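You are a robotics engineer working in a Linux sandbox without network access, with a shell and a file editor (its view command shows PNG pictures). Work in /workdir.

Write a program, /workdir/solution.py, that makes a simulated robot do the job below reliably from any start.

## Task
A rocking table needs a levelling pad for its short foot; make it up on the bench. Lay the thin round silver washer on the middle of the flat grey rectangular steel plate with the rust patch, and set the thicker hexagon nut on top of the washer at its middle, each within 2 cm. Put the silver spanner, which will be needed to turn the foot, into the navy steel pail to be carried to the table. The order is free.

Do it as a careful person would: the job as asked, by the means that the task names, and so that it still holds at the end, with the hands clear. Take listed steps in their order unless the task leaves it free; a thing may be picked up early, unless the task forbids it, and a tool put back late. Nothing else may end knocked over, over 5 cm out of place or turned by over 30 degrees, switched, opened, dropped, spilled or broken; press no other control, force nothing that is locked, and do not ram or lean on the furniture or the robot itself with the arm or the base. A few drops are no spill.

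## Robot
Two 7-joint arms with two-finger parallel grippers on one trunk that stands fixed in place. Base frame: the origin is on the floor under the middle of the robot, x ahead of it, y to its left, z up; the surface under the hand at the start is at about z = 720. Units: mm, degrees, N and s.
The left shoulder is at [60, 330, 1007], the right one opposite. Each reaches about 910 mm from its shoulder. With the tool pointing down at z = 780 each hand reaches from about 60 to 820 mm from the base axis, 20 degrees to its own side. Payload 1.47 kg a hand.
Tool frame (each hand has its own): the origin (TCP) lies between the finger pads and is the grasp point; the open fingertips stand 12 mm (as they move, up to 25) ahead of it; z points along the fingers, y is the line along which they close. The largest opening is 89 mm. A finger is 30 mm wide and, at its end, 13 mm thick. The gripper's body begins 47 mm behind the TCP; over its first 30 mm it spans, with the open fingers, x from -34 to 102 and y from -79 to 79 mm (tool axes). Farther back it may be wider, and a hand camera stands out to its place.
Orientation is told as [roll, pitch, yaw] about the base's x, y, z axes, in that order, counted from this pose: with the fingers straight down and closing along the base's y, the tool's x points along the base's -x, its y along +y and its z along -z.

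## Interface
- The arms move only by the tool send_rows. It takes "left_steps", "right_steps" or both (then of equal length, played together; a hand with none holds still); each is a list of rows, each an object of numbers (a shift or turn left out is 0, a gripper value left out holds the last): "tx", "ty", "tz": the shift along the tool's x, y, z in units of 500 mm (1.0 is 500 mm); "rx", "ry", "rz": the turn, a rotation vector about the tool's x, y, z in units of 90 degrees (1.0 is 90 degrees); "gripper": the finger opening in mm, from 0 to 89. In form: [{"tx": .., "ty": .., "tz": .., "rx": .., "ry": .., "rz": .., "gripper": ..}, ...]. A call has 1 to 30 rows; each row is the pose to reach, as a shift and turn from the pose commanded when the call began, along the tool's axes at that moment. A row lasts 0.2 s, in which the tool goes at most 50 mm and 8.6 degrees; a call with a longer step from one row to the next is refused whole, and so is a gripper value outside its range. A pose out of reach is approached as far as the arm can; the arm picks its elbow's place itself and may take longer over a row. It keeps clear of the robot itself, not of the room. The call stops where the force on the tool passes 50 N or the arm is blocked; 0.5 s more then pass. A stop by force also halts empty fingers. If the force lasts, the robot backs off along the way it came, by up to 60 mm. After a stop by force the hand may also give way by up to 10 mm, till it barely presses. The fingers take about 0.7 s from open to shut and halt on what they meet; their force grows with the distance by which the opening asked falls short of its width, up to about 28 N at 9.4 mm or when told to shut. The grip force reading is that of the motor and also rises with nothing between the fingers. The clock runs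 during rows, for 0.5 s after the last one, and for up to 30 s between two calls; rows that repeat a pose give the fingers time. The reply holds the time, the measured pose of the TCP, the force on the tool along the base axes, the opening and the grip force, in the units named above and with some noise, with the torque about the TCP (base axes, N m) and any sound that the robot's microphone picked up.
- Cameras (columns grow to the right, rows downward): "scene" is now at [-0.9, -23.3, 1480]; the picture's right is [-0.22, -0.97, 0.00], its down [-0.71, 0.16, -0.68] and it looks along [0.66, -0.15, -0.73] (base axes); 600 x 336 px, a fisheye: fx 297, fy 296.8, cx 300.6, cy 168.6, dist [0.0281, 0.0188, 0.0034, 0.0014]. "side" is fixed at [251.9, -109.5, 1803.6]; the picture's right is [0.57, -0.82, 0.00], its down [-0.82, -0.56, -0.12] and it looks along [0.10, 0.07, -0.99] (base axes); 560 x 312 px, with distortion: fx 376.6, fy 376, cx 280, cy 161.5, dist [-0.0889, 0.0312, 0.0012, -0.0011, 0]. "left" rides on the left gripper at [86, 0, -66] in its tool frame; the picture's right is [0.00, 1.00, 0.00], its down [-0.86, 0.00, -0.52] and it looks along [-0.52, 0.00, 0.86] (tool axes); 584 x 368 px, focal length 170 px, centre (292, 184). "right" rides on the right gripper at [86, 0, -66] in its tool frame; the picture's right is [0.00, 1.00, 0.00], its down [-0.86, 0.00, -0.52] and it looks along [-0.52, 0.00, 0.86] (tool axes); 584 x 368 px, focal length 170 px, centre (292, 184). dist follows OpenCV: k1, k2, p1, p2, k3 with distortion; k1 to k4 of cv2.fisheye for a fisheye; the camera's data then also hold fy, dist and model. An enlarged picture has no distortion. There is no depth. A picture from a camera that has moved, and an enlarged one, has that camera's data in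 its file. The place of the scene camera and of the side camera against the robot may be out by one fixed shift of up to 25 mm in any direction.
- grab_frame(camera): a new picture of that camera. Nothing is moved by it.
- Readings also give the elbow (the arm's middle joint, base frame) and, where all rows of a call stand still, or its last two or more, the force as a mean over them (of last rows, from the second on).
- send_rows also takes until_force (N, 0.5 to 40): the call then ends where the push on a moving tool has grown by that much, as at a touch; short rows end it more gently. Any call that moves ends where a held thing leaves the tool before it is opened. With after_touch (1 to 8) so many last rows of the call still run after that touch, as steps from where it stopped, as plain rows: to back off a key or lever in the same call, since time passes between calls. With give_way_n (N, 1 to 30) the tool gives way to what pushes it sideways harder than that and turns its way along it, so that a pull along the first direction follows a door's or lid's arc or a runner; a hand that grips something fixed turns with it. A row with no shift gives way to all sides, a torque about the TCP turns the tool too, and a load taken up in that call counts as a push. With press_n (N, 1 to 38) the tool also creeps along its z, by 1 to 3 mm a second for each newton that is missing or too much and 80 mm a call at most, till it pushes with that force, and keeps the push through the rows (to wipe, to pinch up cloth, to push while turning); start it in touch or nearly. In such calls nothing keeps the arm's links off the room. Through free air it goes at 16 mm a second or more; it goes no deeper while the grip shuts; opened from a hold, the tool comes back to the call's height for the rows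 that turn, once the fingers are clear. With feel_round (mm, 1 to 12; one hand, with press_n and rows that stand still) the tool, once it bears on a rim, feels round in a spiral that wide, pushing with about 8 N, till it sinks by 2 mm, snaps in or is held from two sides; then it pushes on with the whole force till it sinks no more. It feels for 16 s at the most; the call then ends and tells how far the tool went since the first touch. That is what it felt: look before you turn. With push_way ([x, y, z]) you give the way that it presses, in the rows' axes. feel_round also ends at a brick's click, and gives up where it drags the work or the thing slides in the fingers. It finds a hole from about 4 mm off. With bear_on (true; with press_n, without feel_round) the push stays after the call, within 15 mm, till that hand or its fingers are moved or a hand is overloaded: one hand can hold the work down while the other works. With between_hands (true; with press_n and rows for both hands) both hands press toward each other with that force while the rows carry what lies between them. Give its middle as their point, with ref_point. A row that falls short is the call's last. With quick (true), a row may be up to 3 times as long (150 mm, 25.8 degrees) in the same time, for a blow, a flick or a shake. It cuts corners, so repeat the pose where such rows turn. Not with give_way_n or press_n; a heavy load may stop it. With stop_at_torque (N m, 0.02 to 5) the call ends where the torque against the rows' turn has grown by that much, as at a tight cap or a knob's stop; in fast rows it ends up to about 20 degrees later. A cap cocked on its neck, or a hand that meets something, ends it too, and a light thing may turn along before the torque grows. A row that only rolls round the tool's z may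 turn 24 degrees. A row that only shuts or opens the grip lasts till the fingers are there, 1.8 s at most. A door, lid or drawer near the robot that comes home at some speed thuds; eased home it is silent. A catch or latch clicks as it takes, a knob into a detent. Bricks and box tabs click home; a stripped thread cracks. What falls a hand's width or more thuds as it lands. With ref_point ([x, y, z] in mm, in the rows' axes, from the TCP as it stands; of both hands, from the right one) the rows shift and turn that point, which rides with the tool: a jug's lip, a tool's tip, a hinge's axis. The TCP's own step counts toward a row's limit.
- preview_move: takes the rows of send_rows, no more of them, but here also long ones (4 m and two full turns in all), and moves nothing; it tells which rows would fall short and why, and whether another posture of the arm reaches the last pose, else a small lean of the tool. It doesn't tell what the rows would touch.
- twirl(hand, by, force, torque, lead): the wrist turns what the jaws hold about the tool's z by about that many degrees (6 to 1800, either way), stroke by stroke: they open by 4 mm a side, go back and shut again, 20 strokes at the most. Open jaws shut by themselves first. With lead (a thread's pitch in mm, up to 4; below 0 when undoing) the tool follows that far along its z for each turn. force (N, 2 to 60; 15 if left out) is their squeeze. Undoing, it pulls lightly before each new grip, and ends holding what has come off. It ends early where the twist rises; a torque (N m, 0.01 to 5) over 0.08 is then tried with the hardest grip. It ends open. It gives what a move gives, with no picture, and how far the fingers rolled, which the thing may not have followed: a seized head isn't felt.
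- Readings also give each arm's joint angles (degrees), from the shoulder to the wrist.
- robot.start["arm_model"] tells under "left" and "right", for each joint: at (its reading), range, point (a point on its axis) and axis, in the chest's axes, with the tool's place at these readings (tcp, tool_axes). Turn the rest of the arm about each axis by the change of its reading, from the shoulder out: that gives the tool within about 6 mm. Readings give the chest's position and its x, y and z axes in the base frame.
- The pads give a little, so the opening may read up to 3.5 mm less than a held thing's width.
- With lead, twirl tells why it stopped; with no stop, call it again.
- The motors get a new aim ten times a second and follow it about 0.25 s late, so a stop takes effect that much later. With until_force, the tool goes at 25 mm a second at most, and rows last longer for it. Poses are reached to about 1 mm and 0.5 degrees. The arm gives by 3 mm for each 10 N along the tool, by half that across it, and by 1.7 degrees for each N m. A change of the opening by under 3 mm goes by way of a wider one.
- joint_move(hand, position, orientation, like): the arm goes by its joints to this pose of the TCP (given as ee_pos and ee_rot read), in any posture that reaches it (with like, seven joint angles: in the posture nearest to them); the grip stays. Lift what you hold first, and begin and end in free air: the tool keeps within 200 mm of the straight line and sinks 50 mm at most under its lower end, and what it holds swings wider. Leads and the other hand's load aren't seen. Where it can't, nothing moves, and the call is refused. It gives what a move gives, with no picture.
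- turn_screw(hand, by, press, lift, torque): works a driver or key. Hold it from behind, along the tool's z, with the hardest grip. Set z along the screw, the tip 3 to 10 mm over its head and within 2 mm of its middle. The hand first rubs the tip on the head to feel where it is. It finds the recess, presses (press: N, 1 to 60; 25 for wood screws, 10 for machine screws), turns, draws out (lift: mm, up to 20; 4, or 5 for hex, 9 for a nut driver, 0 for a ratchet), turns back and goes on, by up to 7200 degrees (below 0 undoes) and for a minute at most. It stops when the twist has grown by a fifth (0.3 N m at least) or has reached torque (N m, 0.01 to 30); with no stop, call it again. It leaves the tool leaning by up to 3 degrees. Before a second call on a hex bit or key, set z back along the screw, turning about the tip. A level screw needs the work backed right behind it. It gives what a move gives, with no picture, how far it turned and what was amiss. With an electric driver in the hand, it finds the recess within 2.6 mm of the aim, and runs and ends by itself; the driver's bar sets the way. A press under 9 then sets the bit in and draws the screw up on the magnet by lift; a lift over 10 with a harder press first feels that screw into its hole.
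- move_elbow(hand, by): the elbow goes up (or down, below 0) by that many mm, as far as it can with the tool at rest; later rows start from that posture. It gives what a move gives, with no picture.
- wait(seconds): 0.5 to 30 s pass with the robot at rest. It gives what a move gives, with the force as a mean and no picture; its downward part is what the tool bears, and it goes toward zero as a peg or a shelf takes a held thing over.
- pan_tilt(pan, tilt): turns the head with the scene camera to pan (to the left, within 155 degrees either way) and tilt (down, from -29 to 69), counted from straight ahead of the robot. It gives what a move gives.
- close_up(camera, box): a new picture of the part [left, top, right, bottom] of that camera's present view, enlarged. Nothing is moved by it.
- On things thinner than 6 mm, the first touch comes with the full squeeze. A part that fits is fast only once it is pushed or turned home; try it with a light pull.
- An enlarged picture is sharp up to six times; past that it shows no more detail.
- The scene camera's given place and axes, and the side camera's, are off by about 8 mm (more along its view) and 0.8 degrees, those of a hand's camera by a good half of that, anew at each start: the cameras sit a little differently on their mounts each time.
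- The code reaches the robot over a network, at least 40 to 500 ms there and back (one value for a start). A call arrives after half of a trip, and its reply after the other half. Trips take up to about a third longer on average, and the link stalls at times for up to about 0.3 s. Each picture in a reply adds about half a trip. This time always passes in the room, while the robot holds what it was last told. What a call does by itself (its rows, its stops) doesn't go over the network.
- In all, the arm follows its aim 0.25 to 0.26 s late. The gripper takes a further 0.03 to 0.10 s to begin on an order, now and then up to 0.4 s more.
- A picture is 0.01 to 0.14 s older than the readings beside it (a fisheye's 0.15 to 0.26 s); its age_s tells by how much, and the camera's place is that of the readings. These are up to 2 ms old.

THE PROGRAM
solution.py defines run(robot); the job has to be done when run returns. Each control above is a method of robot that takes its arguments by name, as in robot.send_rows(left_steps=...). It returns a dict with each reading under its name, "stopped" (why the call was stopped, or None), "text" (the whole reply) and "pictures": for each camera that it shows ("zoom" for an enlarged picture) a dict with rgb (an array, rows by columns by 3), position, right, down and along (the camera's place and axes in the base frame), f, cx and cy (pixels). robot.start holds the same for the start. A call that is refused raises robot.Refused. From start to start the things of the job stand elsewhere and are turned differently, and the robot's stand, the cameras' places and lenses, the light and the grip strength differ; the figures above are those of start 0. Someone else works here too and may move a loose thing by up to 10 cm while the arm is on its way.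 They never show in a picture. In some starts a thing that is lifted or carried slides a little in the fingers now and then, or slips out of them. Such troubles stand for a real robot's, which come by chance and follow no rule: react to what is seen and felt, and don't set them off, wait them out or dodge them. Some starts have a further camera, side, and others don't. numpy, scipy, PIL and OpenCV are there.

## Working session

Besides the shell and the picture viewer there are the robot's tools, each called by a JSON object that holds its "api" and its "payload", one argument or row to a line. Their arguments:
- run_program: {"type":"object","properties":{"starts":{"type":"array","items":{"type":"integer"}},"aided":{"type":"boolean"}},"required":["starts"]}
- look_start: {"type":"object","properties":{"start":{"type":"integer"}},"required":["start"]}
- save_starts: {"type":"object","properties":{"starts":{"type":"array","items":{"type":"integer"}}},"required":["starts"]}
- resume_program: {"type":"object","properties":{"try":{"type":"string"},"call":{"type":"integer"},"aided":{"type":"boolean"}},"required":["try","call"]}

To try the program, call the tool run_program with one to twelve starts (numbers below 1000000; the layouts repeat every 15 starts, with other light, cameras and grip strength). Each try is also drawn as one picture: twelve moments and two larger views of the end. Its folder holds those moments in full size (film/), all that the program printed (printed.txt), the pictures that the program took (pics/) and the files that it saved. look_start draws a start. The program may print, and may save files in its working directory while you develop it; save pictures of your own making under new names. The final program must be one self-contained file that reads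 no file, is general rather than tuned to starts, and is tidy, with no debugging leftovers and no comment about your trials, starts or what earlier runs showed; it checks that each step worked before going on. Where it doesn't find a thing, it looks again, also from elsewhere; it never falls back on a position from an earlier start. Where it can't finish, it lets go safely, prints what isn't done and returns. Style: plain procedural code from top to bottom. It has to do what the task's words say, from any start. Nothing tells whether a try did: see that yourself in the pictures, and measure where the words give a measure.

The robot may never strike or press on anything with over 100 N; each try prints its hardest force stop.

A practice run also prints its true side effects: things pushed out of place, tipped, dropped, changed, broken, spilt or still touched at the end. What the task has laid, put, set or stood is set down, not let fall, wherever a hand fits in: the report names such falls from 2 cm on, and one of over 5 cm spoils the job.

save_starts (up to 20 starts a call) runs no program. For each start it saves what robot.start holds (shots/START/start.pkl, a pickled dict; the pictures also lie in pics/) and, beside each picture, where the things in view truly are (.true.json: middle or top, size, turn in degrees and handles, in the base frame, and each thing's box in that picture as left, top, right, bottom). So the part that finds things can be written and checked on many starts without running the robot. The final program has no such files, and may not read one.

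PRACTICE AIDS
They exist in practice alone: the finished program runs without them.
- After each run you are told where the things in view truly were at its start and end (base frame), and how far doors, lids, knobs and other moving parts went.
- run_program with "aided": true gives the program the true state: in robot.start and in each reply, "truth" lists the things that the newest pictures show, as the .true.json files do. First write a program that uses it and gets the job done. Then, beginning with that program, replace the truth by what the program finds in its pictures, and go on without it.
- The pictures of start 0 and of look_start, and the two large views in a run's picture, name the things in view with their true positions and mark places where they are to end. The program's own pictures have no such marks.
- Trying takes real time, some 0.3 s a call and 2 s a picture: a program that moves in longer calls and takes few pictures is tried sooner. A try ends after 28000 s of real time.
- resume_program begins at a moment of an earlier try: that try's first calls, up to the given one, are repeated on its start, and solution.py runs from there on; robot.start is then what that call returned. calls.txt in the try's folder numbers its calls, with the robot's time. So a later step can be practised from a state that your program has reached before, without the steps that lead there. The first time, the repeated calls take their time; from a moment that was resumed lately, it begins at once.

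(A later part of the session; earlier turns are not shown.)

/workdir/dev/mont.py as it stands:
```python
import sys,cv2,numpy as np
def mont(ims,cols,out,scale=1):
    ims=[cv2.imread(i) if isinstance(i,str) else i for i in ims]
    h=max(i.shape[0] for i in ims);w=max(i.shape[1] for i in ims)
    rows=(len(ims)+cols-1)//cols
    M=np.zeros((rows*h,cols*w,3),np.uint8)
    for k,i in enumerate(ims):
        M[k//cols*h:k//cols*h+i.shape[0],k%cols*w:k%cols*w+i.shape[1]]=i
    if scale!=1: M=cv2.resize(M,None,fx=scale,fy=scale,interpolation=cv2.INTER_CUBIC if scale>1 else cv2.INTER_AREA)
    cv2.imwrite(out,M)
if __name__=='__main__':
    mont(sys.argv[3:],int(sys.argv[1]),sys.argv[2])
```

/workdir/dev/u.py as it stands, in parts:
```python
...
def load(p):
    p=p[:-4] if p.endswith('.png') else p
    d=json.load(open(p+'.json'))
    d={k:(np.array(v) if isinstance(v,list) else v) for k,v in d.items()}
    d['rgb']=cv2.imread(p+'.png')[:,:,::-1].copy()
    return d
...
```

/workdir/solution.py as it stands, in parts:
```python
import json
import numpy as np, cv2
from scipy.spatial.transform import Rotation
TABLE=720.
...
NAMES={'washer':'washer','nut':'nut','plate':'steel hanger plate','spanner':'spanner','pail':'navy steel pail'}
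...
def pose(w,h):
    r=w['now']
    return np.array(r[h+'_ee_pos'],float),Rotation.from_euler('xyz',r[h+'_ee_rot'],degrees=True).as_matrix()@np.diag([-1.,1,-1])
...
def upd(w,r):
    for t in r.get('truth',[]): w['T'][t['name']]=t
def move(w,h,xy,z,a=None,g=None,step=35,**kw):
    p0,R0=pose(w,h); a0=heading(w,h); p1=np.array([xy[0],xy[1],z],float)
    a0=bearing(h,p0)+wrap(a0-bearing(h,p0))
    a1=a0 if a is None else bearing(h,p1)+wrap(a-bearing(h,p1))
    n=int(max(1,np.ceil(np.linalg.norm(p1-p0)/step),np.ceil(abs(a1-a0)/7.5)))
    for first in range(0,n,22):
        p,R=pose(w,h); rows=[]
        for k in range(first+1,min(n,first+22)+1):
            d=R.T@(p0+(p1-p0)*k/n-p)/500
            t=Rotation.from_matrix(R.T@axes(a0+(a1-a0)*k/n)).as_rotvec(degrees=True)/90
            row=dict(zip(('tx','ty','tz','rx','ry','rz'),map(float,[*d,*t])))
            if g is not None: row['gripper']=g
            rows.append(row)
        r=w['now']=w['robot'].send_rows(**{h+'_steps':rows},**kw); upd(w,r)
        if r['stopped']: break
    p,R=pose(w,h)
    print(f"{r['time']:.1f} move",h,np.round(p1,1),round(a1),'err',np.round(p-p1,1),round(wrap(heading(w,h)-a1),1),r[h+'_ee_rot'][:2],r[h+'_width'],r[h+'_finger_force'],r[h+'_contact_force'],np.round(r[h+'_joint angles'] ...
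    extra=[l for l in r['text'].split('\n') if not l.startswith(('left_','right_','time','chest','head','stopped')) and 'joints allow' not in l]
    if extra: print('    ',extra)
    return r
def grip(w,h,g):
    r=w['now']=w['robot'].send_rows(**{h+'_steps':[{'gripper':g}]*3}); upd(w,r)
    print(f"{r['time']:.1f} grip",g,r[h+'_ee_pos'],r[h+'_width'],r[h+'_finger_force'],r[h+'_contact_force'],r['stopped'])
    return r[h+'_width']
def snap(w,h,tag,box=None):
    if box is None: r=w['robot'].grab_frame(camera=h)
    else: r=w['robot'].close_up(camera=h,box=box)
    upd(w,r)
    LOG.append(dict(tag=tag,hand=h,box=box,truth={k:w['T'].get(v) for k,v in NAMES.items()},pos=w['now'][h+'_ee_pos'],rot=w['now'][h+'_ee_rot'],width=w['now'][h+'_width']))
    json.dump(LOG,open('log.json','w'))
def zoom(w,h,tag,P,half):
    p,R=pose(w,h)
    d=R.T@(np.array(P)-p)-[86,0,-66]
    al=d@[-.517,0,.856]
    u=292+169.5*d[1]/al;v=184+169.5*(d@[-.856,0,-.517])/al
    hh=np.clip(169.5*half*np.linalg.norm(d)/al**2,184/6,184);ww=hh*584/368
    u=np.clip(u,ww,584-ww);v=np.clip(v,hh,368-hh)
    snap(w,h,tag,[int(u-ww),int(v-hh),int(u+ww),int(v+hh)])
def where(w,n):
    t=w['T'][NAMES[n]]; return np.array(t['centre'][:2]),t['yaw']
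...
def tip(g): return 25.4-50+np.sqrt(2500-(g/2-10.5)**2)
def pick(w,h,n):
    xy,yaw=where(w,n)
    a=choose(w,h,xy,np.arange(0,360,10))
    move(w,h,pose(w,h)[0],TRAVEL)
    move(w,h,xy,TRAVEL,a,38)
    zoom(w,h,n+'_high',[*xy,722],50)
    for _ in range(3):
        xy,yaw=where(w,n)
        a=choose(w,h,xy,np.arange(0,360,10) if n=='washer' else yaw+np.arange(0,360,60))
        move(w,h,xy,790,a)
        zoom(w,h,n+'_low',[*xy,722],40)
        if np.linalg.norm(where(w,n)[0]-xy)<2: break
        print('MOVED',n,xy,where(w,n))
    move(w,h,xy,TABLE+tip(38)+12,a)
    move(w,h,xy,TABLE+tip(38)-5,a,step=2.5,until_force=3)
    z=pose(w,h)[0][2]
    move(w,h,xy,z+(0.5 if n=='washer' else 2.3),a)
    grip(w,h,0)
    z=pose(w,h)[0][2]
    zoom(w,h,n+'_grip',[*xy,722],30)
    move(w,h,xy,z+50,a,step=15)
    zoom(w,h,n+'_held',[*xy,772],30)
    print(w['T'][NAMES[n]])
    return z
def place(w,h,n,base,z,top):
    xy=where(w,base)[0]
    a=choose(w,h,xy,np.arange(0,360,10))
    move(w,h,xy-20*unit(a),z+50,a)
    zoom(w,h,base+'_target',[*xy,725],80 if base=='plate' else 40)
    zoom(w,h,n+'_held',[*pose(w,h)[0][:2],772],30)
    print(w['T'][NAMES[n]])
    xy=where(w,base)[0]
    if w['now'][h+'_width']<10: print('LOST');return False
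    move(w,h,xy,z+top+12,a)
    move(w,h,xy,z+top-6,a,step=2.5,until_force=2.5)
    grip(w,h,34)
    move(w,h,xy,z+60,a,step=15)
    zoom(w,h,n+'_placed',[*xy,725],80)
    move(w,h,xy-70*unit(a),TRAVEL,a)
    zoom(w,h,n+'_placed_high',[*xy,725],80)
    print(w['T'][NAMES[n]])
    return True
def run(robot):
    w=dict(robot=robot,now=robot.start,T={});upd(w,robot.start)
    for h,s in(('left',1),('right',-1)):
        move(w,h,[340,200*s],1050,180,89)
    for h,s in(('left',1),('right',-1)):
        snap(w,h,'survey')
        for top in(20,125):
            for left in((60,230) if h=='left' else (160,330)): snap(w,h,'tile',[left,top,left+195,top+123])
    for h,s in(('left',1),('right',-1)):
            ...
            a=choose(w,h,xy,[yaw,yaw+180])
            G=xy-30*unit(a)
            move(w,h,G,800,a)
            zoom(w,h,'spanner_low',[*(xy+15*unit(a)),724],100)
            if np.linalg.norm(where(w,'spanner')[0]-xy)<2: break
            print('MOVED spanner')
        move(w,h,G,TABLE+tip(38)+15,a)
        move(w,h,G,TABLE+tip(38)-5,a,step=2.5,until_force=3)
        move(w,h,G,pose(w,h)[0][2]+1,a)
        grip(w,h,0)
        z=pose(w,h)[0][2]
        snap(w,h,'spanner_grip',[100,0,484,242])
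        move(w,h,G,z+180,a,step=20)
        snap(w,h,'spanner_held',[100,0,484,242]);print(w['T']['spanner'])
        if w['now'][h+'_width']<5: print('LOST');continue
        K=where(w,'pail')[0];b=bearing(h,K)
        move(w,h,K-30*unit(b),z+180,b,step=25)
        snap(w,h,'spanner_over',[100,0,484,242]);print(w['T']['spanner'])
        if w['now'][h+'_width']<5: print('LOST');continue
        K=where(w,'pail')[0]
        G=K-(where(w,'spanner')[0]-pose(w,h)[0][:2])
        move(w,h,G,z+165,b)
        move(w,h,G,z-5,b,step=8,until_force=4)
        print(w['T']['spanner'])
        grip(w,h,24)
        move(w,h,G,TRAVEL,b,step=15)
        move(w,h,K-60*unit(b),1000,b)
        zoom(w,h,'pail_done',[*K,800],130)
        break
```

View /workdir/runs/005_start0/film.png

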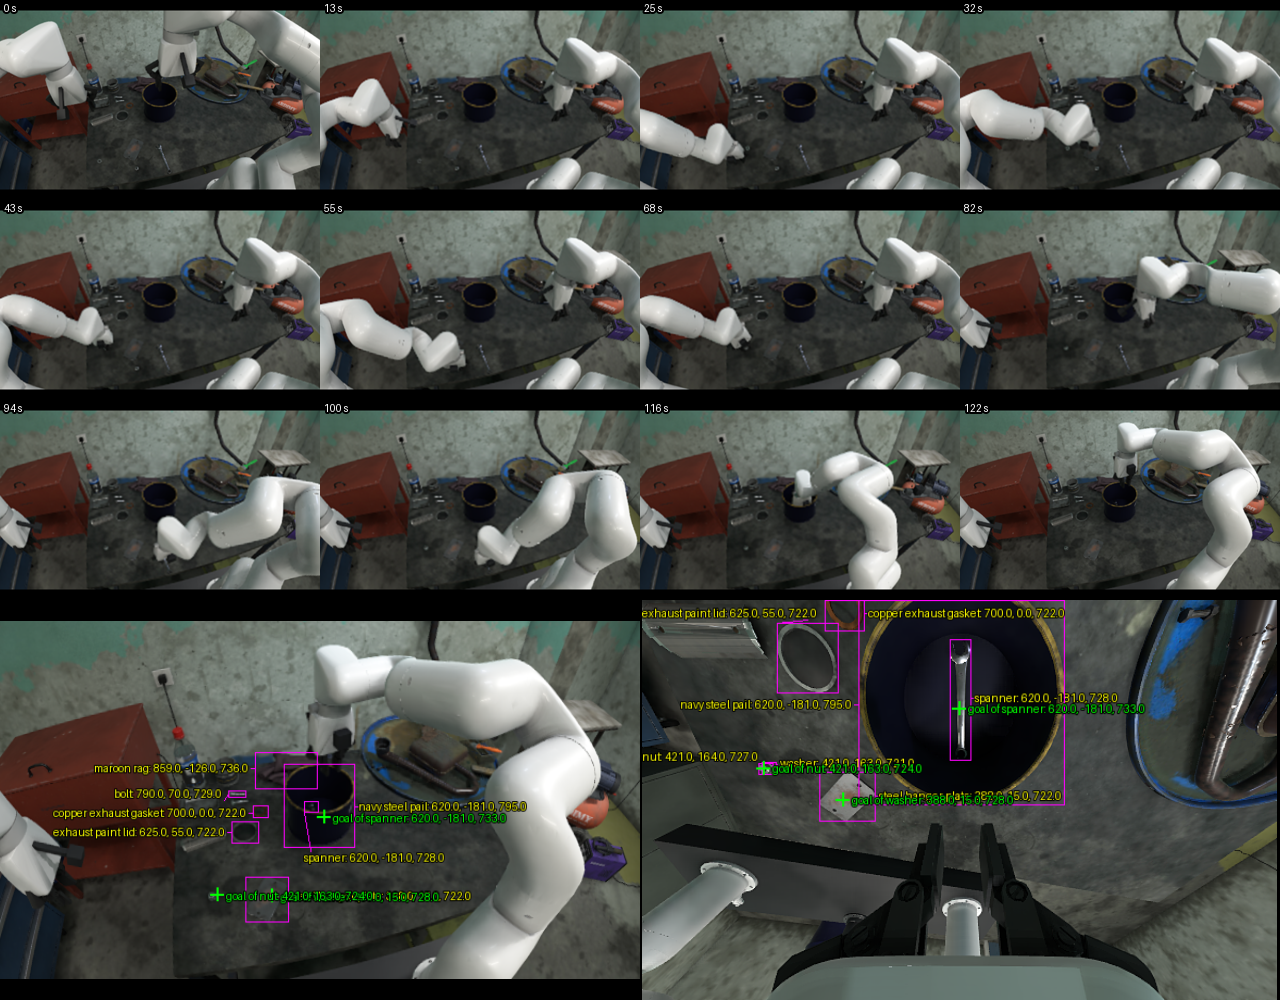

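```bash
cd /workdir; cat >> dev/u.py <<'E'
import glob,os
def runpics(d):
    L=json.load(open(d+'/log.json'))
    F=[f for f in sorted(glob.glob(d+'/pics/*.png')) if not os.path.basename(f).startswith('000_')]
    assert len(L)==len(F),(d,len(L),len(F))
    for l,f in zip(L,F): l['file']=f
    return L
def label(im,t):
    im=im.copy();cv2.putText(im,t,(3,14),0,0.5,(0,255,255),1);return im
E
python3 - <<'E'
import sys;sys.path.insert(0,'dev')
from u import *
L=runpics('runs/005_start0')
ims=[label(cv2.imread(l['file']),l['tag']+str(l['truth']['washer']['centre'])) for l in L if l['tag'].startswith(('washer','nut','spanner','plate'))]
mont(ims,5,'view/a.png',0.62)
E
```

```text
(no output)
```

View /workdir/view/a.png

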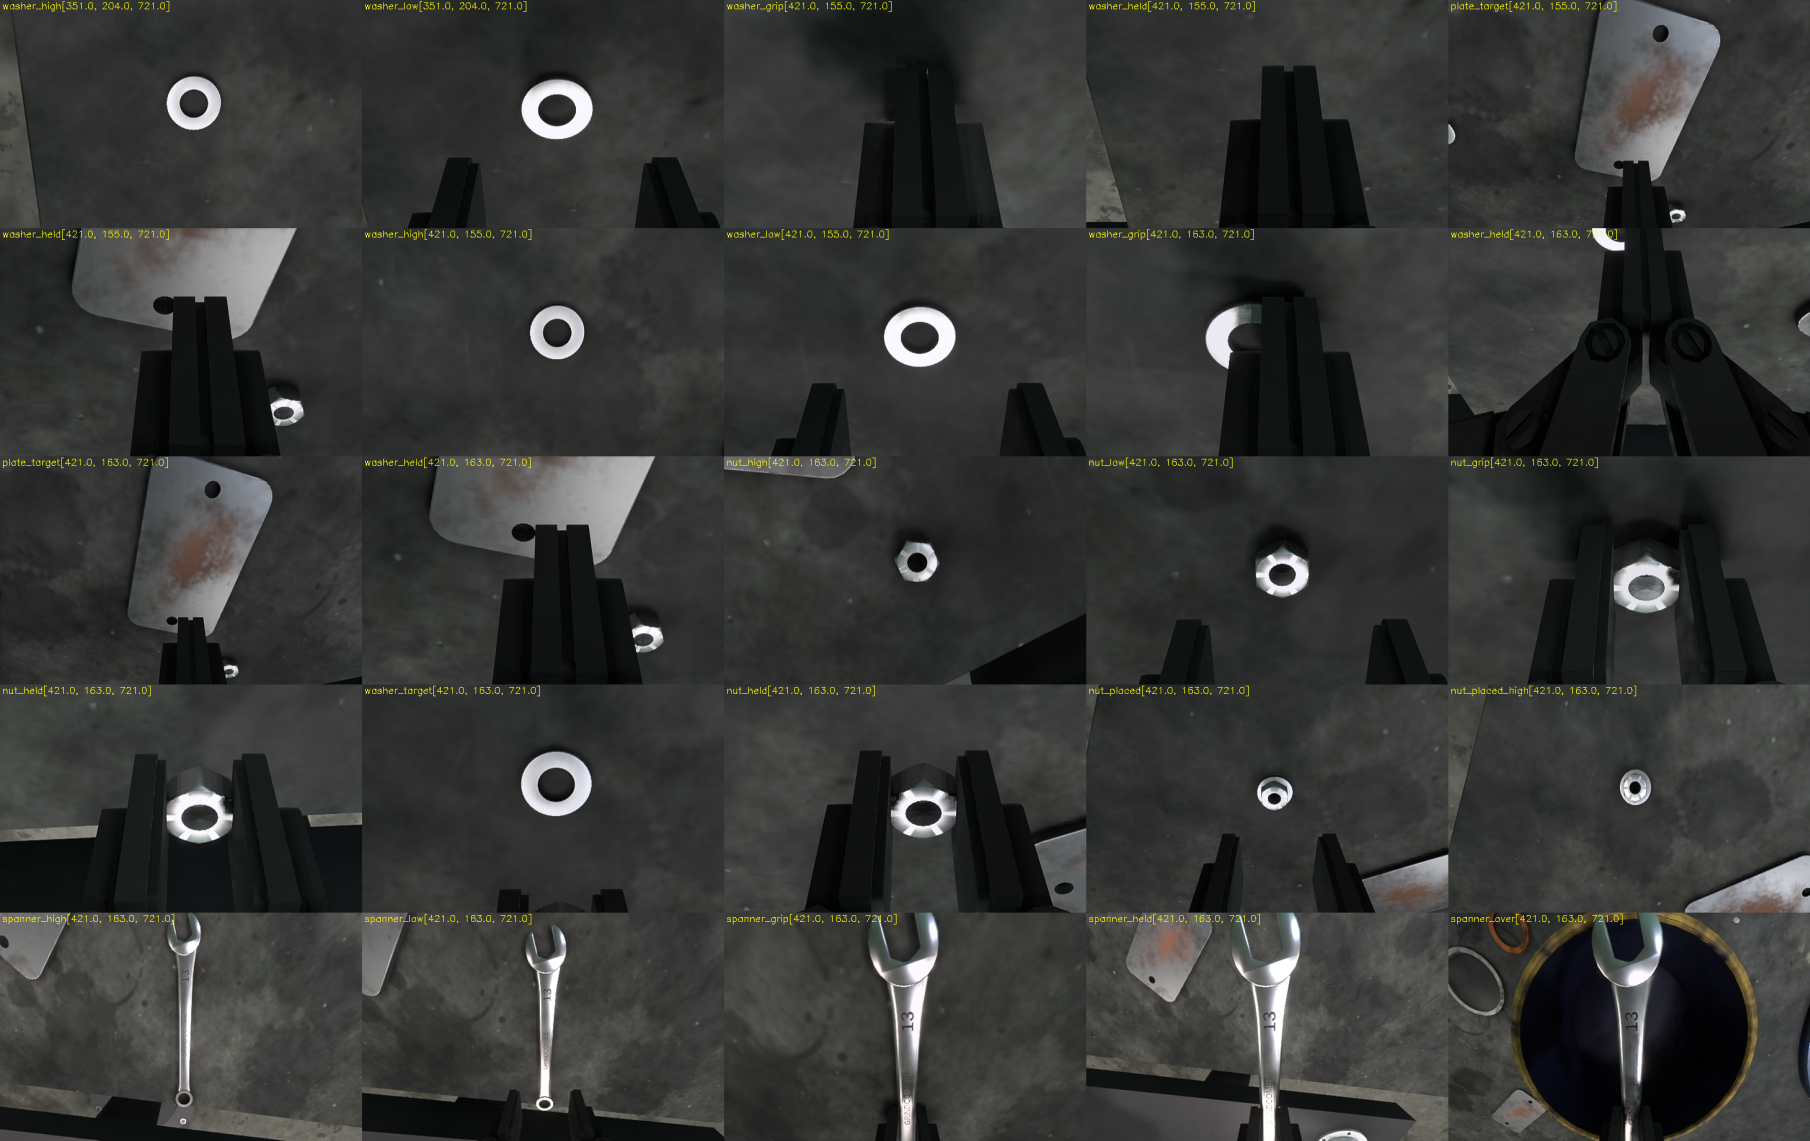

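```bash
cd /workdir; cp solution.py dev/aided1.py; python3 - <<'E'
s=open('dev/aided1.py').read()
s=s[:s.index("def run(robot)")]
s=s.replace('''    print(f"{r['time']:.1f} move"''','''    if r['stopped'] and 'force' not in r['stopped']: print(f"{r['time']:.1f} move"''')
s=s.replace('''    print(f"{r['time']:.1f} grip"''','''    if 0: print(f"{r['time']:.1f} grip"''')
s+='''
def st(w,h,t):
    r=w['now'];q=w['T']['washer']
    print('  ',t,r[h+'_ee_pos'],r[h+'_ee_rot'],r[h+'_width'],r[h+'_finger_force'],r[h+'_contact_force'][2],q['centre'],q['tilt'])
def run(robot):
    w=dict(robot=robot,now=robot.start,T={});upd(w,robot.start)
    h='left'
    move(w,'right',[300,-380],1050,90)
    move(w,h,where(w,'washer')[0],900,0,38)
    for mode,dz in [('fast',0),('slow',0),('fast',1),('slow',1),('fast',2),('slow',2),('press',4),('press',8),('fast',3),('fast',1),('fast',-.5)]:
        print(mode,dz)
        xy=where(w,'washer')[0]
        move(w,h,xy,TABLE+tip(38)+8,0,36)
        st(w,h,'above')
        move(w,h,xy,TABLE+tip(38)-5,0,step=2.5,until_force=3)
        z=pose(w,h)[0][2]
        st(w,h,'touch')
        if mode=='press':
            w['now']=robot.send_rows(left_steps=[{}]*5+[{'gripper':g} for g in(30,26,22,18,14,14,14)],press_n=dz)
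        else:
            w['now']=robot.send_rows(left_steps=[{'tz':dz/500}]*3+[{'tz':dz/500,'gripper':g} for g in((30,26,22,18,14,14,14) if mode=='slow' else (0,0))])
        upd(w,w['now']);st(w,h,'shut')
        move(w,h,xy,z+30,0,step=10)
        st(w,h,'up')
        if w['now'][h+'_width']>10:
            zoom(w,h,'held',[*xy,752],20)
            move(w,h,xy,z-5,0,step=5,until_force=3)
        grip(w,h,36)
        move(w,h,xy,z+15,0,step=10)
'''
open('solution.py','w').write(s)
E
```

```text
(no output)
```

{"api": "run_program", "payload": {
  "starts": [0],
  "aided": true
}}

```text
start 0: the program ran to its end; ended at 134 s after 87 calls; force stops 1, the hardest at 50 N; side effects: none; picture: runs/006_start0/film.png
truly, at the start (base frame, mm): washer middle [351.0, 204.0, 721.0], turned 10.0 degrees; steel hanger plate middle [388.0, 15.0, 722.0], turned -35.0 degrees; nut middle [278.0, 15.0, 724.0], turned 176.0 degrees; spanner middle [302.0, -127.0, 724.0], turned 8.0 degrees; navy steel pail middle [620.0, -181.0, 795.0], turned -7.0 degrees
truly, at the end (base frame, mm): washer middle [347.0, 194.0, 721.0], turned 16.0 degrees; steel hanger plate middle [388.0, 15.0, 722.0], turned -35.0 degrees; nut middle [278.0, 15.0, 724.0], turned 176.0 degrees; spanner middle [302.0, -127.0, 724.0], turned 8.0 degrees; navy steel pail middle [620.0, -181.0, 795.0], turned -7.0 degrees; chrome heat shield middle [625.0, 185.0, 728.0], turned -76.0 degrees; exhaust paint lid middle [625.0, 55.0, 722.0], turned -90.0 degrees; copper exhaust gasket middle [700.0, 0.0, 722.0], turned -90.0 degrees; steel parts tray middle [760.0, 195.0, 734.0], turned -88.0 degrees; bolt middle [750.0, 60.0, 729.0], turned -93.0 degrees
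91.8, 772.8] [-0.1, -0.3, 179.8] 23.0 26.8 -0.1 [351.0, 192.0, 749.0] 0
     ['stops so far: 1, the hardest at 50 N']
     ['stops so far: 1, the hardest at 50 N']
press 8
     ['stops so far: 1, the hardest at 50 N']
   above [352.5, 191.4, 753.2] [0.0, 0.1, -179.6] 36.6 0.1 0.2 [352.0, 192.0, 721.0] 0
     ['stops so far: 1, the hardest at 50 N']
   touch [352.7, 192.5, 744.6] [0.0, 0.2, 179.9] 36.6 0.0 0.1 [352.0, 192.0, 721.0] 0
   shut [353.1, 192.9, 745.2] [0.0, 0.1, 179.9] 23.0 26.4 5.7 [352.0, 193.0, 721.0] 0
     ['stops so far: 1, the hardest at 50 N']
   up [351.1, 190.7, 772.8] [0.0, 0.1, 179.8] 23.0 25.9 0.1 [350.0, 190.0, 749.0] 0
     ['stops so far: 1, the hardest at 50 N']
     ['stops so far: 1, the hardest at 50 N']
fast 3
     ['stops so far: 1, the hardest at 50 N']
   above [350.0, 193.2, 753.0] [0.0, 0.0, -179.7] 36.4 0.0 -0.6 [351.0, 193.0, 721.0] 0
     ['stops so far: 1, the hardest at 50 N']
   touch [351.5, 192.6, 744.7] [0.0, 0.0, 179.8] 36.4 0.0 0.3 [351.0, 193.0, 721.0] 0
   shut [352.0, 192.2, 745.2] [0.1, 0.0, 179.8] 23.2 27.9 10.3 [351.0, 192.0, 721.0] 0
     ['stops so far: 1, the hardest at 50 N']
   up [350.7, 192.9, 771.3] [0.2, -0.1, 179.9] 23.2 27.8 0.2 [350.0, 193.0, 747.0] 0
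     ['stops so far: 1, the hardest at 50 N']
     ['stops so far: 1, the hardest at 50 N']
fast 1
     ['stops so far: 1, the hardest at 50 N']
   above [349.4, 193.6, 752.8] [0.3, -0.2, -180.0] 35.6 0.1 -0.2 [350.0, 194.0, 721.0] 0
     ['stops so far: 1, the hardest at 50 N']
   touch [350.6, 194.3, 744.7] [-0.2, 0.0, 179.9] 35.6 0.0 0.2 [350.0, 194.0, 721.0] 0
   shut [350.9, 193.6, 745.0] [0.0, 0.0, 179.9] 23.4 28.2 5.1 [350.0, 194.0, 721.0] 0
     ['stops so far: 1, the hardest at 50 N']
   up [349.6, 194.3, 774.0] [-0.1, 0.0, 179.9] 23.4 27.8 -0.1 [348.0, 194.0, 750.0] 0
     ['stops so far: 1, the hardest at 50 N']
     ['stops so far: 1, the hardest at 50 N']
fast -0.5
     ['stops so far: 1, the hardest at 50 N']
   above [348.8, 194.0, 753.0] [0.4, -0.2, 179.9] 36.4 0.0 0.4 [349.0, 194.0, 721.0] 0
     ['stops so far: 1, the hardest at 50 N']
   touch [348.6, 193.9, 744.4] [-0.1, -0.1, 179.9] 36.4 0.1 0.8 [349.0, 194.0, 721.0] 0
   shut [350.0, 193.3, 745.2] [0.0, 0.0, 179.9] 22.8 27.7 1.9 [349.0, 193.0, 721.0] 0
     ['stops so far: 1, the hardest at 50 N']
   up [348.4, 194.5, 774.4] [-0.1, -0.1, 179.9] 22.8 28.2 0.3 [347.0, 195.0, 751.0] 0
     ['stops so far: 1, the hardest at 50 N']
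     ['stops so far: 1, the hardest at 50 N']
```

```bash
cd /workdir; grep -v "stops so far" runs/006_start0/printed.txt | grep -v above | cut -c1-250 | head -34
```

```text
fast 0
   touch [351.7, 203.6, 744.9] [0.1, 0.0, 179.9] 36.2 0.1 1.1 [351.0, 204.0, 721.0] 0
   shut [352.0, 203.1, 747.0] [0.2, 0.5, 179.9] 0.0 22.5 6.5 [352.0, 199.0, 721.0] 0
16.3 move left [351.  204.  774.9] 0 err [  0.7   1.  -20.1] -0.1 [-0.4, 0.2] 0.0 22.5 [-0.8, -0.3, 0.8] [  6   1  17 160  -2  19  25] stopped in row 3 (left hand): the held thing left the tool; the commanded pose is now the 
   up [351.7, 205.0, 754.8] [-0.4, 0.2, 179.9] 0.0 22.5 0.8 [352.0, 199.0, 721.0] 0
slow 0
   touch [352.0, 199.1, 744.6] [0.1, 0.0, -179.7] 35.9 0.0 -0.2 [352.0, 199.0, 721.0] 0
   shut [352.4, 199.0, 745.2] [0.0, 0.0, -179.9] 23.4 25.8 3.5 [352.0, 199.0, 721.0] 0
   up [351.5, 198.2, 773.9] [0.0, 0.0, -179.8] 23.4 26.3 0.3 [351.0, 198.0, 750.0] 0
fast 1
   touch [352.5, 199.7, 744.7] [0.0, 0.0, -179.9] 35.7 0.1 1.3 [352.0, 200.0, 721.0] 0
   shut [353.6, 199.2, 746.9] [0.0, 0.1, -179.9] 0.0 22.3 9.7 [354.0, 192.0, 721.0] 0
37.1 move left [352.  200.  774.7] 0 err [  0.3  -0.5 -23.9] 0.1 [0.0, 0.1] 0.0 23.0 [-0.9, 0.0, 0.1] [  6   2  18 160  -2  18  26] stopped in row 3 (left hand): the held thing left the tool; the commanded pose is now the 
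   up [352.3, 199.5, 750.8] [0.0, 0.1, -179.9] 0.0 23.0 0.1 [353.0, 192.0, 721.0] 0
slow 1
   touch [352.6, 191.9, 744.6] [0.0, 0.0, -179.9] 35.9 0.0 1.0 [353.0, 192.0, 721.0] 0
   shut [353.5, 191.9, 745.4] [0.0, 0.0, -179.9] 23.2 26.7 6.8 [353.0, 192.0, 721.0] 0
   up [351.8, 192.7, 773.0] [0.0, 0.1, 179.6] 23.2 27.1 0.3 [352.0, 193.0, 749.0] 0
fast 2
   touch [353.5, 191.9, 744.6] [0.0, 0.0, -179.9] 35.6 0.0 1.0 [353.0, 192.0, 721.0] 0
   shut [353.7, 191.6, 745.2] [0.0, 0.1, 179.7] 23.2 27.4 8.8 [352.0, 192.0, 721.0] 0
   up [351.9, 192.3, 772.5] [0.0, 0.0, -179.8] 23.2 27.3 0.1 [351.0, 192.0, 749.0] 0
slow 2
   touch [350.1, 192.3, 744.7] [0.0, 0.0, -179.8] 35.6 0.0 1.0 [351.0, 192.0, 721.0] 0
   shut [351.3, 191.9, 745.2] [0.0, 0.1, 179.7] 23.3 26.5 9.5 [352.0, 192.0, 721.0] 0
   up [350.0, 192.3, 771.9] [0.0, 0.0, -179.8] 23.3 26.8 0.1 [350.0, 192.0, 748.0] 0
press 4
   touch [351.7, 192.5, 744.5] [0.0, -0.1, -179.8] 36.3 0.1 -0.4 [352.0, 192.0, 721.0] 0
   shut [352.1, 192.1, 745.1] [0.0, 0.2, -179.8] 23.0 26.5 1.7 [352.0, 192.0, 721.0] 0
   up [351.5, 191.8, 772.8] [-0.1, -0.3, 179.8] 23.0 26.8 -0.1 [351.0, 192.0, 749.0] 0
press 8
   touch [352.7, 192.5, 744.6] [0.0, 0.2, 179.9] 36.6 0.0 0.1 [352.0, 192.0, 721.0] 0
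   shut [353.1, 192.9, 745.2] [0.0, 0.1, 179.9] 23.0 26.4 5.7 [352.0, 193.0, 721.0] 0
   up [351.1, 190.7, 772.8] [0.0, 0.1, 179.8] 23.0 25.9 0.1 [350.0, 190.0, 749.0] 0
```

```bash
cd /workdir; grep -n -B6 -m1 -A3 "stops so far" runs/006_start0/printed.txt | cut -c1-250; sed -n 40,60p runs/006_start0/calls.txt; tail -c 400 runs/006_start0/printed.txt
```

```text
17-   up [352.3, 199.5, 750.8] [0.0, 0.1, -179.9] 0.0 23.0 0.1 [353.0, 192.0, 721.0] 0
18-slow 1
19-   above [353.1, 192.3, 753.1] [0.0, 0.0, -179.9] 35.9 0.1 -1.3 [353.0, 192.0, 721.0] 0
20-   touch [352.6, 191.9, 744.6] [0.0, 0.0, -179.9] 35.9 0.0 1.0 [353.0, 192.0, 721.0] 0
21-   shut [353.5, 191.9, 745.4] [0.0, 0.0, -179.9] 23.2 26.7 6.8 [353.0, 192.0, 721.0] 0
22-   up [351.8, 192.7, 773.0] [0.0, 0.1, 179.6] 23.2 27.1 0.3 [352.0, 193.0, 749.0] 0
23:     ['stops so far: 1, the hardest at 50 N']
24-     ['stops so far: 1, the hardest at 50 N']
25-fast 2
26-     ['stops so far: 1, the hardest at 50 N']
40 64.1 s send_rows
41 66.0 s send_rows
42 69.2 s send_rows
43 70.5 s send_rows
44 70.8 s close_up
45 73.2 s send_rows
46 74.7 s send_rows
47 75.8 s send_rows
48 76.7 s send_rows
49 78.5 s send_rows
50 81.9 s send_rows
51 83.3 s send_rows
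52 83.5 s close_up
53 85.9 s send_rows
54 87.4 s send_rows
55 88.5 s send_rows
56 89.4 s send_rows
57 91.2 s send_rows
58 94.5 s send_rows
59 95.8 s send_rows
60 96.0 s close_up
]
   touch [348.6, 193.9, 744.4] [-0.1, -0.1, 179.9] 36.4 0.1 0.8 [349.0, 194.0, 721.0] 0
   shut [350.0, 193.3, 745.2] [0.0, 0.0, 179.9] 22.8 27.7 1.9 [349.0, 193.0, 721.0] 0
     ['stops so far: 1, the hardest at 50 N']
   up [348.4, 194.5, 774.4] [-0.1, -0.1, 179.9] 22.8 28.2 0.3 [347.0, 195.0, 751.0] 0
     ['stops so far: 1, the hardest at 50 N']
     ['stops so far: 1, the hardest at 50 N']
```

```bash
cd /workdir; python3 - <<'E'
s=open('dev/aided1.py').read()
s=s.replace("""    for t in r.get('truth',[]): w['T'][t['name']]=t
""","""    for t in r.get('truth',[]): w['T'][t['name']]=t
    if 'time' in r:
        with open('trace.txt','a') as f: f.write(json.dumps(dict(t=r['time'],**{k:r[k] for k in r if k.endswith(('ee_pos','ee_rot','width','contact_force','torque'))},stopped=r['stopped'],truth={t['name']:t for t in r.get('truth',[]) if t['name'] in NAMES.values()}))+'\\n')
""")
s=s.replace("""def snap(""","""def pinch(w,h,size,dz):
    gs=[size+6,size+2,size-2,size-6,size-10,0,0]
    r=w['now']=w['robot'].send_rows(**{h+'_steps':[{'tz':dz/500}]*2+[{'tz':dz/500,'gripper':max(g,0)} for g in gs]}); upd(w,r)
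    print(f"{r['time']:.1f} pinch",r[h+'_ee_pos'],r[h+'_width'],r[h+'_finger_force'],r[h+'_contact_force'],r['stopped'])
def snap(""")
s=s.replace("""    move(w,h,xy,z+(0.5 if n=='washer' else 2.3),a)
    grip(w,h,0)
""","""    pinch(w,h,24 if n=='washer' else 16,1 if n=='washer' else -2)
""")
s=s.replace("""        move(w,h,G,pose(w,h)[0][2]+1,a)
        grip(w,h,0)
""","""        pinch(w,h,14,0)
""")
s=s.replace("step=2.5","step=2").replace("tip(38)+12","tip(38)+8").replace("z+top+12","z+top+8")
s=s.replace("move(w,h,G,z-5,b,step=8,until_force=4)","move(w,h,G,z+14,b,step=8,until_force=4)\n        if not w['now']['stopped']: move(w,h,G,z-5,b,step=2,until_force=3)")
s=s.replace("    print(w['T'][NAMES[n]])\n","").replace(";print(w['T']['spanner'])","").replace("        print(w['T']['spanner'])\n","")
s=s.replace("        break\n","        break\n    print('.'*3000)\n") if 0 else s
s=s.replace("import json\n","import json,builtins\ndef print(*a):\n    with open('out.txt','a') as f: builtins.print(*a,file=f)\n")
open('solution.py','w').write(s);open('dev/aided2.py','w').write(s)
E
```

```text
(no output)
```

{"api": "run_program", "payload": {
  "starts": [1,2,3,4,5,6,7],
  "aided": true
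}}

```text
start 1: the program ran to its end; ended at 130 s after 103 calls; force stops 0; side effects: spanner was let fall 3 cm into its place; picture: runs/007_start1/film.png
truly, at the start (base frame, mm): washer middle [399.0, 180.0, 721.0], turned -7.0 degrees; steel hanger plate middle [475.0, 127.0, 722.0], turned -118.0 degrees; nut middle [339.0, -17.0, 724.0], turned 22.0 degrees; spanner middle [385.0, -204.0, 724.0], turned -79.0 degrees; navy steel pail middle [659.0, -185.0, 795.0], turned -72.0 degrees
truly, at the end (base frame, mm): washer middle [320.0, 221.0, 721.0], turned 5.0 degrees; steel hanger plate middle [475.0, 127.0, 722.0], turned -118.0 degrees; nut middle [318.0, 221.0, 727.0], turned 50.0 degrees; spanner middle [451.0, -206.0, 724.0], turned -102.0 degrees; navy steel pail middle [659.0, -185.0, 795.0], turned -72.0 degrees; exhaust paint lid middle [675.0, 105.0, 722.0], turned -90.0 degrees; copper exhaust gasket middle [750.0, 50.0, 722.0], turned -90.0 degrees

start 2: the program ran to its end; ended at 151 s after 105 calls; force stops 0; side effects: none; picture: runs/007_start2/film.png
truly, at the start (base frame, mm): washer middle [401.0, 227.0, 721.0], turned 73.0 degrees; steel hanger plate middle [479.0, 123.0, 722.0], turned 176.0 degrees; nut middle [368.0, 63.0, 724.0], turned 15.0 degrees; spanner middle [328.0, -261.0, 724.0], turned -11.0 degrees; navy steel pail middle [433.0, -81.0, 795.0], turned -165.0 degrees; chrome heat shield middle [625.0, 235.0, 728.0], turned -76.0 degrees
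truly, at the end (base frame, mm): washer middle [478.0, 124.0, 726.0], turned 79.0 degrees; steel hanger plate middle [479.0, 123.0, 722.0], turned 176.0 degrees; nut middle [479.0, 125.0, 732.0], turned 30.0 degrees; spanner middle [434.0, -80.0, 728.0], turned 35.0 degrees; navy steel pail middle [433.0, -81.0, 795.0], turned -165.0 degrees; exhaust paint lid middle [625.0, 105.0, 722.0], turned -90.0 degrees

start 3: the program ran to its end; ended at 138 s after 91 calls; force stops 0; side effects: none; picture: runs/007_start3/film.png
truly, at the start (base frame, mm): washer middle [370.0, 352.0, 721.0], turned -54.0 degrees; steel hanger plate middle [437.0, 166.0, 722.0], turned -70.0 degrees; nut middle [322.0, 180.0, 724.0], turned -14.0 degrees; spanner middle [268.0, -28.0, 724.0], turned 137.0 degrees; navy steel pail middle [467.0, -165.0, 795.0], turned 2.0 degrees; chrome heat shield middle [625.0, 285.0, 728.0], turned -76.0 degrees
truly, at the end (base frame, mm): washer middle [428.0, 167.0, 726.0], turned -24.0 degrees; steel hanger plate middle [437.0, 166.0, 722.0], turned -70.0 degrees; nut middle [428.0, 167.0, 732.0], turned -10.0 degrees; spanner middle [467.0, -165.0, 728.0], turned 23.0 degrees; navy steel pail middle [467.0, -165.0, 795.0], turned 2.0 degrees

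start 4: the program ran to its end; ended at 147 s after 90 calls; force stops 0; side effects: none; picture: runs/007_start4/film.png
truly, at the start (base frame, mm): washer middle [435.0, 169.0, 721.0], turned 175.0 degrees; steel hanger plate middle [539.0, 84.0, 722.0], turned 21.0 degrees; nut middle [336.0, 71.0, 724.0], turned 77.0 degrees; spanner middle [384.0, -310.0, 724.0], turned -99.0 degrees; navy steel pail middle [545.0, -163.0, 795.0], turned 80.0 degrees
truly, at the end (base frame, mm): washer middle [539.0, 85.0, 726.0], turned 175.0 degrees; steel hanger plate middle [539.0, 84.0, 722.0], turned 21.0 degrees; nut middle [537.0, 85.0, 732.0], turned 90.0 degrees; spanner middle [546.0, -163.0, 728.0], turned 20.0 degrees; navy steel pail middle [545.0, -163.0, 795.0], turned 80.0 degrees; exhaust paint lid middle [675.0, 105.0, 722.0], turned -90.0 degrees; copper exhaust gasket middle [750.0, 50.0, 722.0], turned -90.0 degrees

start 5: the program ran to its end; ended at 126 s after 90 calls; force stops 0; side effects: none; picture: runs/007_start5/film.png
truly, at the start (base frame, mm): washer middle [412.0, 233.0, 721.0], turned 16.0 degrees; steel hanger plate middle [466.0, 84.0, 722.0], turned -19.0 degrees; nut middle [306.0, 116.0, 724.0], turned -172.0 degrees; spanner middle [355.0, -145.0, 724.0], turned -56.0 degrees; navy steel pail middle [602.0, -156.0, 795.0], turned -20.0 degrees
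truly, at the end (base frame, mm): washer middle [466.0, 83.0, 726.0], turned -3.0 degrees; steel hanger plate middle [466.0, 84.0, 722.0], turned -19.0 degrees; nut middle [469.0, 86.0, 732.0], turned -160.0 degrees; spanner middle [602.0, -155.0, 728.0], turned 19.0 degrees; navy steel pail middle [602.0, -156.0, 795.0], turned -20.0 degrees; copper exhaust gasket middle [750.0, 50.0, 722.0], turned -90.0 degrees; exhaust paint lid middle [675.0, 105.0, 722.0], turned -90.0 degrees

start 6: the program ran to its end; ended at 125 s after 92 calls; force stops 0; side effects: none; picture: runs/007_start6/film.png
truly, at the start (base frame, mm): washer middle [356.0, 198.0, 721.0], turned 72.0 degrees; steel hanger plate middle [410.0, 126.0, 722.0], turned 6.0 degrees; nut middle [306.0, 32.0, 724.0], turned 53.0 degrees; spanner middle [305.0, -196.0, 724.0], turned 178.0 degrees; navy steel pail middle [602.0, -133.0, 795.0], turned -145.0 degrees
truly, at the end (base frame, mm): washer middle [409.0, 128.0, 726.0], turned 69.0 degrees; steel hanger plate middle [410.0, 126.0, 722.0], turned 6.0 degrees; nut middle [406.0, 128.0, 732.0], turned 70.0 degrees; spanner middle [602.0, -132.0, 728.0], turned -160.0 degrees; navy steel pail middle [602.0, -133.0, 795.0], turned -145.0 degrees; copper exhaust gasket middle [700.0, 100.0, 722.0], turned -90.0 degrees; exhaust paint lid middle [625.0, 155.0, 722.0], turned -90.0 degrees; maroon rag middle [859.0, -26.0, 736.0]; dirty old bolt middle [808.0, -362.0, 727.0], turned -70.0 degrees; dirty old bolt middle [838.0, -333.0, 727.0], turned -8.0 degrees

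start 7: the program ran to its end; ended at 149 s after 104 calls; force stops 0; side effects: none; picture: runs/007_start7/film.png
truly, at the start (base frame, mm): washer middle [334.0, 109.0, 721.0], turned 126.0 degrees; steel hanger plate middle [389.0, -17.0, 722.0], turned -97.0 degrees; nut middle [233.0, 56.0, 724.0], turned 122.0 degrees; spanner middle [298.0, -208.0, 724.0], turned 57.0 degrees; navy steel pail middle [616.0, -76.0, 795.0], turned 87.0 degrees; exhaust paint lid middle [625.0, 105.0, 722.0], turned -90.0 degrees; chrome heat shield middle [625.0, 235.0, 728.0], turned -76.0 degrees
truly, at the end (base frame, mm): washer middle [389.0, -17.0, 726.0], turned 145.0 degrees; steel hanger plate middle [389.0, -17.0, 722.0], turned -97.0 degrees; nut middle [389.0, -18.0, 732.0], turned 130.0 degrees; spanner middle [617.0, -76.0, 728.0], turned 25.0 degrees; navy steel pail middle [616.0, -76.0, 795.0], turned 87.0 degrees; copper exhaust gasket middle [700.0, 50.0, 722.0], turned -90.0 degrees; exhaust paint lid middle [625.0, 105.0, 722.0], turned -90.0 degrees; plaster chip middle [780.0, -221.0, 721.0], turned -89.0 degrees; bolt middle [750.0, 110.0, 729.0], turned -93.0 degrees; maroon rag middle [859.0, -76.0, 736.0]; bolt middle [790.0, 120.0, 729.0], turned -103.0 degrees; chrome heat shield middle [625.0, 235.0, 728.0], turned -76.0 degrees
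```

```bash
cd /workdir; cat > dev/trace.py <<'E'
import sys,json,numpy as np
from scipy.spatial.transform import Rotation
def ev(d):
    print('==',d)
    last={};
    for line in open(d+'/trace.txt'):
        r=json.loads(line)
        for n,t in r['truth'].items():
            c=np.array(t['centre']);held=None
            for h in('left','right'):
                R=Rotation.from_euler('xyz',r[h+'_ee_rot'],degrees=True).as_matrix()@np.diag([-1.,1,-1])
                q=R.T@(c-r[h+'_ee_pos'])
                if abs(q[1])<8 and abs(q[2]-22)<25 and abs(q[0])<(70 if n=='spanner' else 25) and 5<r[h+'_width']<(25 if n=='washer' else 20) and n not in('navy steel pail','steel hanger plate'): held=(h,q)
            if n in last:
                c0,h0,t0,tl=last[n]
                if held and h0:
                    if np.linalg.norm(held[1]-h0[1])>2 or abs(t['tilt']-tl)>3: print(f"  {t0}-{r['t']} {n} slid",np.round(h0[1],1),np.round(held[1],1),'tilt',tl,t['tilt'],'z',c0[2],c[2],'w',r[held[0]+'_width'])
                elif np.linalg.norm(c-c0)>3: print(f"  {t0}-{r['t']} {n}",'left hand' if h0 else 'moved',c0,c,'tilt',t['tilt'],r['left_ee_pos'] if n!='spanner' else r['right_ee_pos'],(r['stopped'] or '')[:60])
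            last[n]=(c,held,r['t'],t['tilt'])
for d in sys.argv[1:]: ev(d)
E
python3 dev/trace.py runs/007_start*; grep -h "   \[\|LOST\|MOVED" runs/007*/out.txt | sort | uniq -c | cut -c1-250
```

```text
== runs/007_start1
  21.6-23.1 washer moved [399. 180. 721.] [353. 211. 721.] tilt 0 [398.6, 180.3, 750.7] 
  23.1-25.0 washer moved [353. 211. 721.] [320. 233. 721.] tilt 0 [400.2, 180.9, 744.3] stopped in row 5 (left hand): the force on the tool changed 
  45.5-47.4 washer left hand [320. 234. 721.] [320. 221. 721.] tilt 0 [319.9, 232.7, 772.5] stopped in row 4 (left hand): the held thing left the tool; 
  68.0-70.1 washer slid [ 0.6 -1.2 40.1] [-0.5 -0.7 30.1] tilt 0 0 z 721.0 721.0 w 15.6
  108.6-111.3 spanner left hand [ 385. -204.  903.] [ 453. -200.  724.] tilt 1 [522.0, -210.5, 923.4] stopped in row 8 (right hand): the held thing left the tool;
  127.0-129.6 spanner left hand [ 453. -200.  724.] [ 451. -206.  724.] tilt 1 [448.5, -229.4, 864.4] stopped in row 8 (right hand): the held thing left the tool;
== runs/007_start2
  24.8-26.6 washer moved [401. 227. 721.] [367. 189. 721.] tilt 0 [400.7, 227.4, 751.7] 
  26.6-28.8 washer moved [367. 189. 721.] [344. 165. 721.] tilt 0 [401.3, 226.0, 744.4] stopped in row 7 (left hand): the force on the tool changed 
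  85.5-87.7 washer slid [ 0.4  0.2 36.3] [-0.1 -0.8 28. ] tilt 0 0 z 726.0 726.0 w 15.9
== runs/007_start3
  39.0-41.0 washer left hand [416. 164. 771.] [427. 166. 726.] tilt 180 [415.8, 164.7, 794.5] stopped in row 1 (left hand): the held thing left the tool; 
  72.0-74.2 washer slid [ 1.7 -2.1 36.5] [-0.7  0.1 27.6] tilt 180 180 z 726.0 726.0 w 15.8
== runs/007_start4
  73.0-75.3 washer slid [ 0.6 -0.3 37.7] [ 1.3  0.6 27.9] tilt 0 0 z 726.0 726.0 w 16.1
== runs/007_start5
  59.0-61.6 nut slid [ 1.   0.2 23.4] [ 1.5  0.4 25.6] tilt 0 1 z 774.0 771.0 w 15.9
  63.6-65.3 washer slid [ 0.4  1.3 38.6] [-2.6  1.5 32.3] tilt 0 0 z 726.0 726.0 w 15.9
  109.9-116.7 spanner slid [30.4 -1.1 21.6] [31.8 -0.8 24.1] tilt 1 4 z 887.0 736.0 w 13.4
  116.7-118.9 spanner slid [31.8 -0.8 24.1] [30.9 -0.7 22.3] tilt 4 1 z 736.0 728.0 w 13.4
== runs/007_start6
  21.4-23.6 washer moved [356. 198. 721.] [358. 215. 722.] tilt 0 [355.9, 201.5, 789.7] 
  23.6-25.1 washer moved [358. 215. 722.] [362. 251. 721.] tilt 0 [362.9, 249.6, 788.3] 
  63.6-65.1 washer slid [ 0.2 -0.2 32.5] [ 2.9  1.  27.8] tilt 0 0 z 726.0 726.0 w 15.8
== runs/007_start7
  24.6-26.3 washer moved [334. 109. 721.] [295. 144. 721.] tilt 0 [334.2, 110.1, 753.3] 
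  26.3-28.2 washer moved [295. 144. 721.] [286. 152. 721.] tilt 0 [333.8, 108.8, 744.6] stopped in row 6 (left hand): the force on the tool changed 
  83.8-85.8 washer slid [ 0.2  1.2 36. ] [ 1.  -0.6 27.6] tilt 0 0 z 726.0 726.0 w 15.9
      1      ['heard: thud']
      6 LOST
      1 MOVED washer [356. 198.] (array([362., 251.]), 90.0)
```

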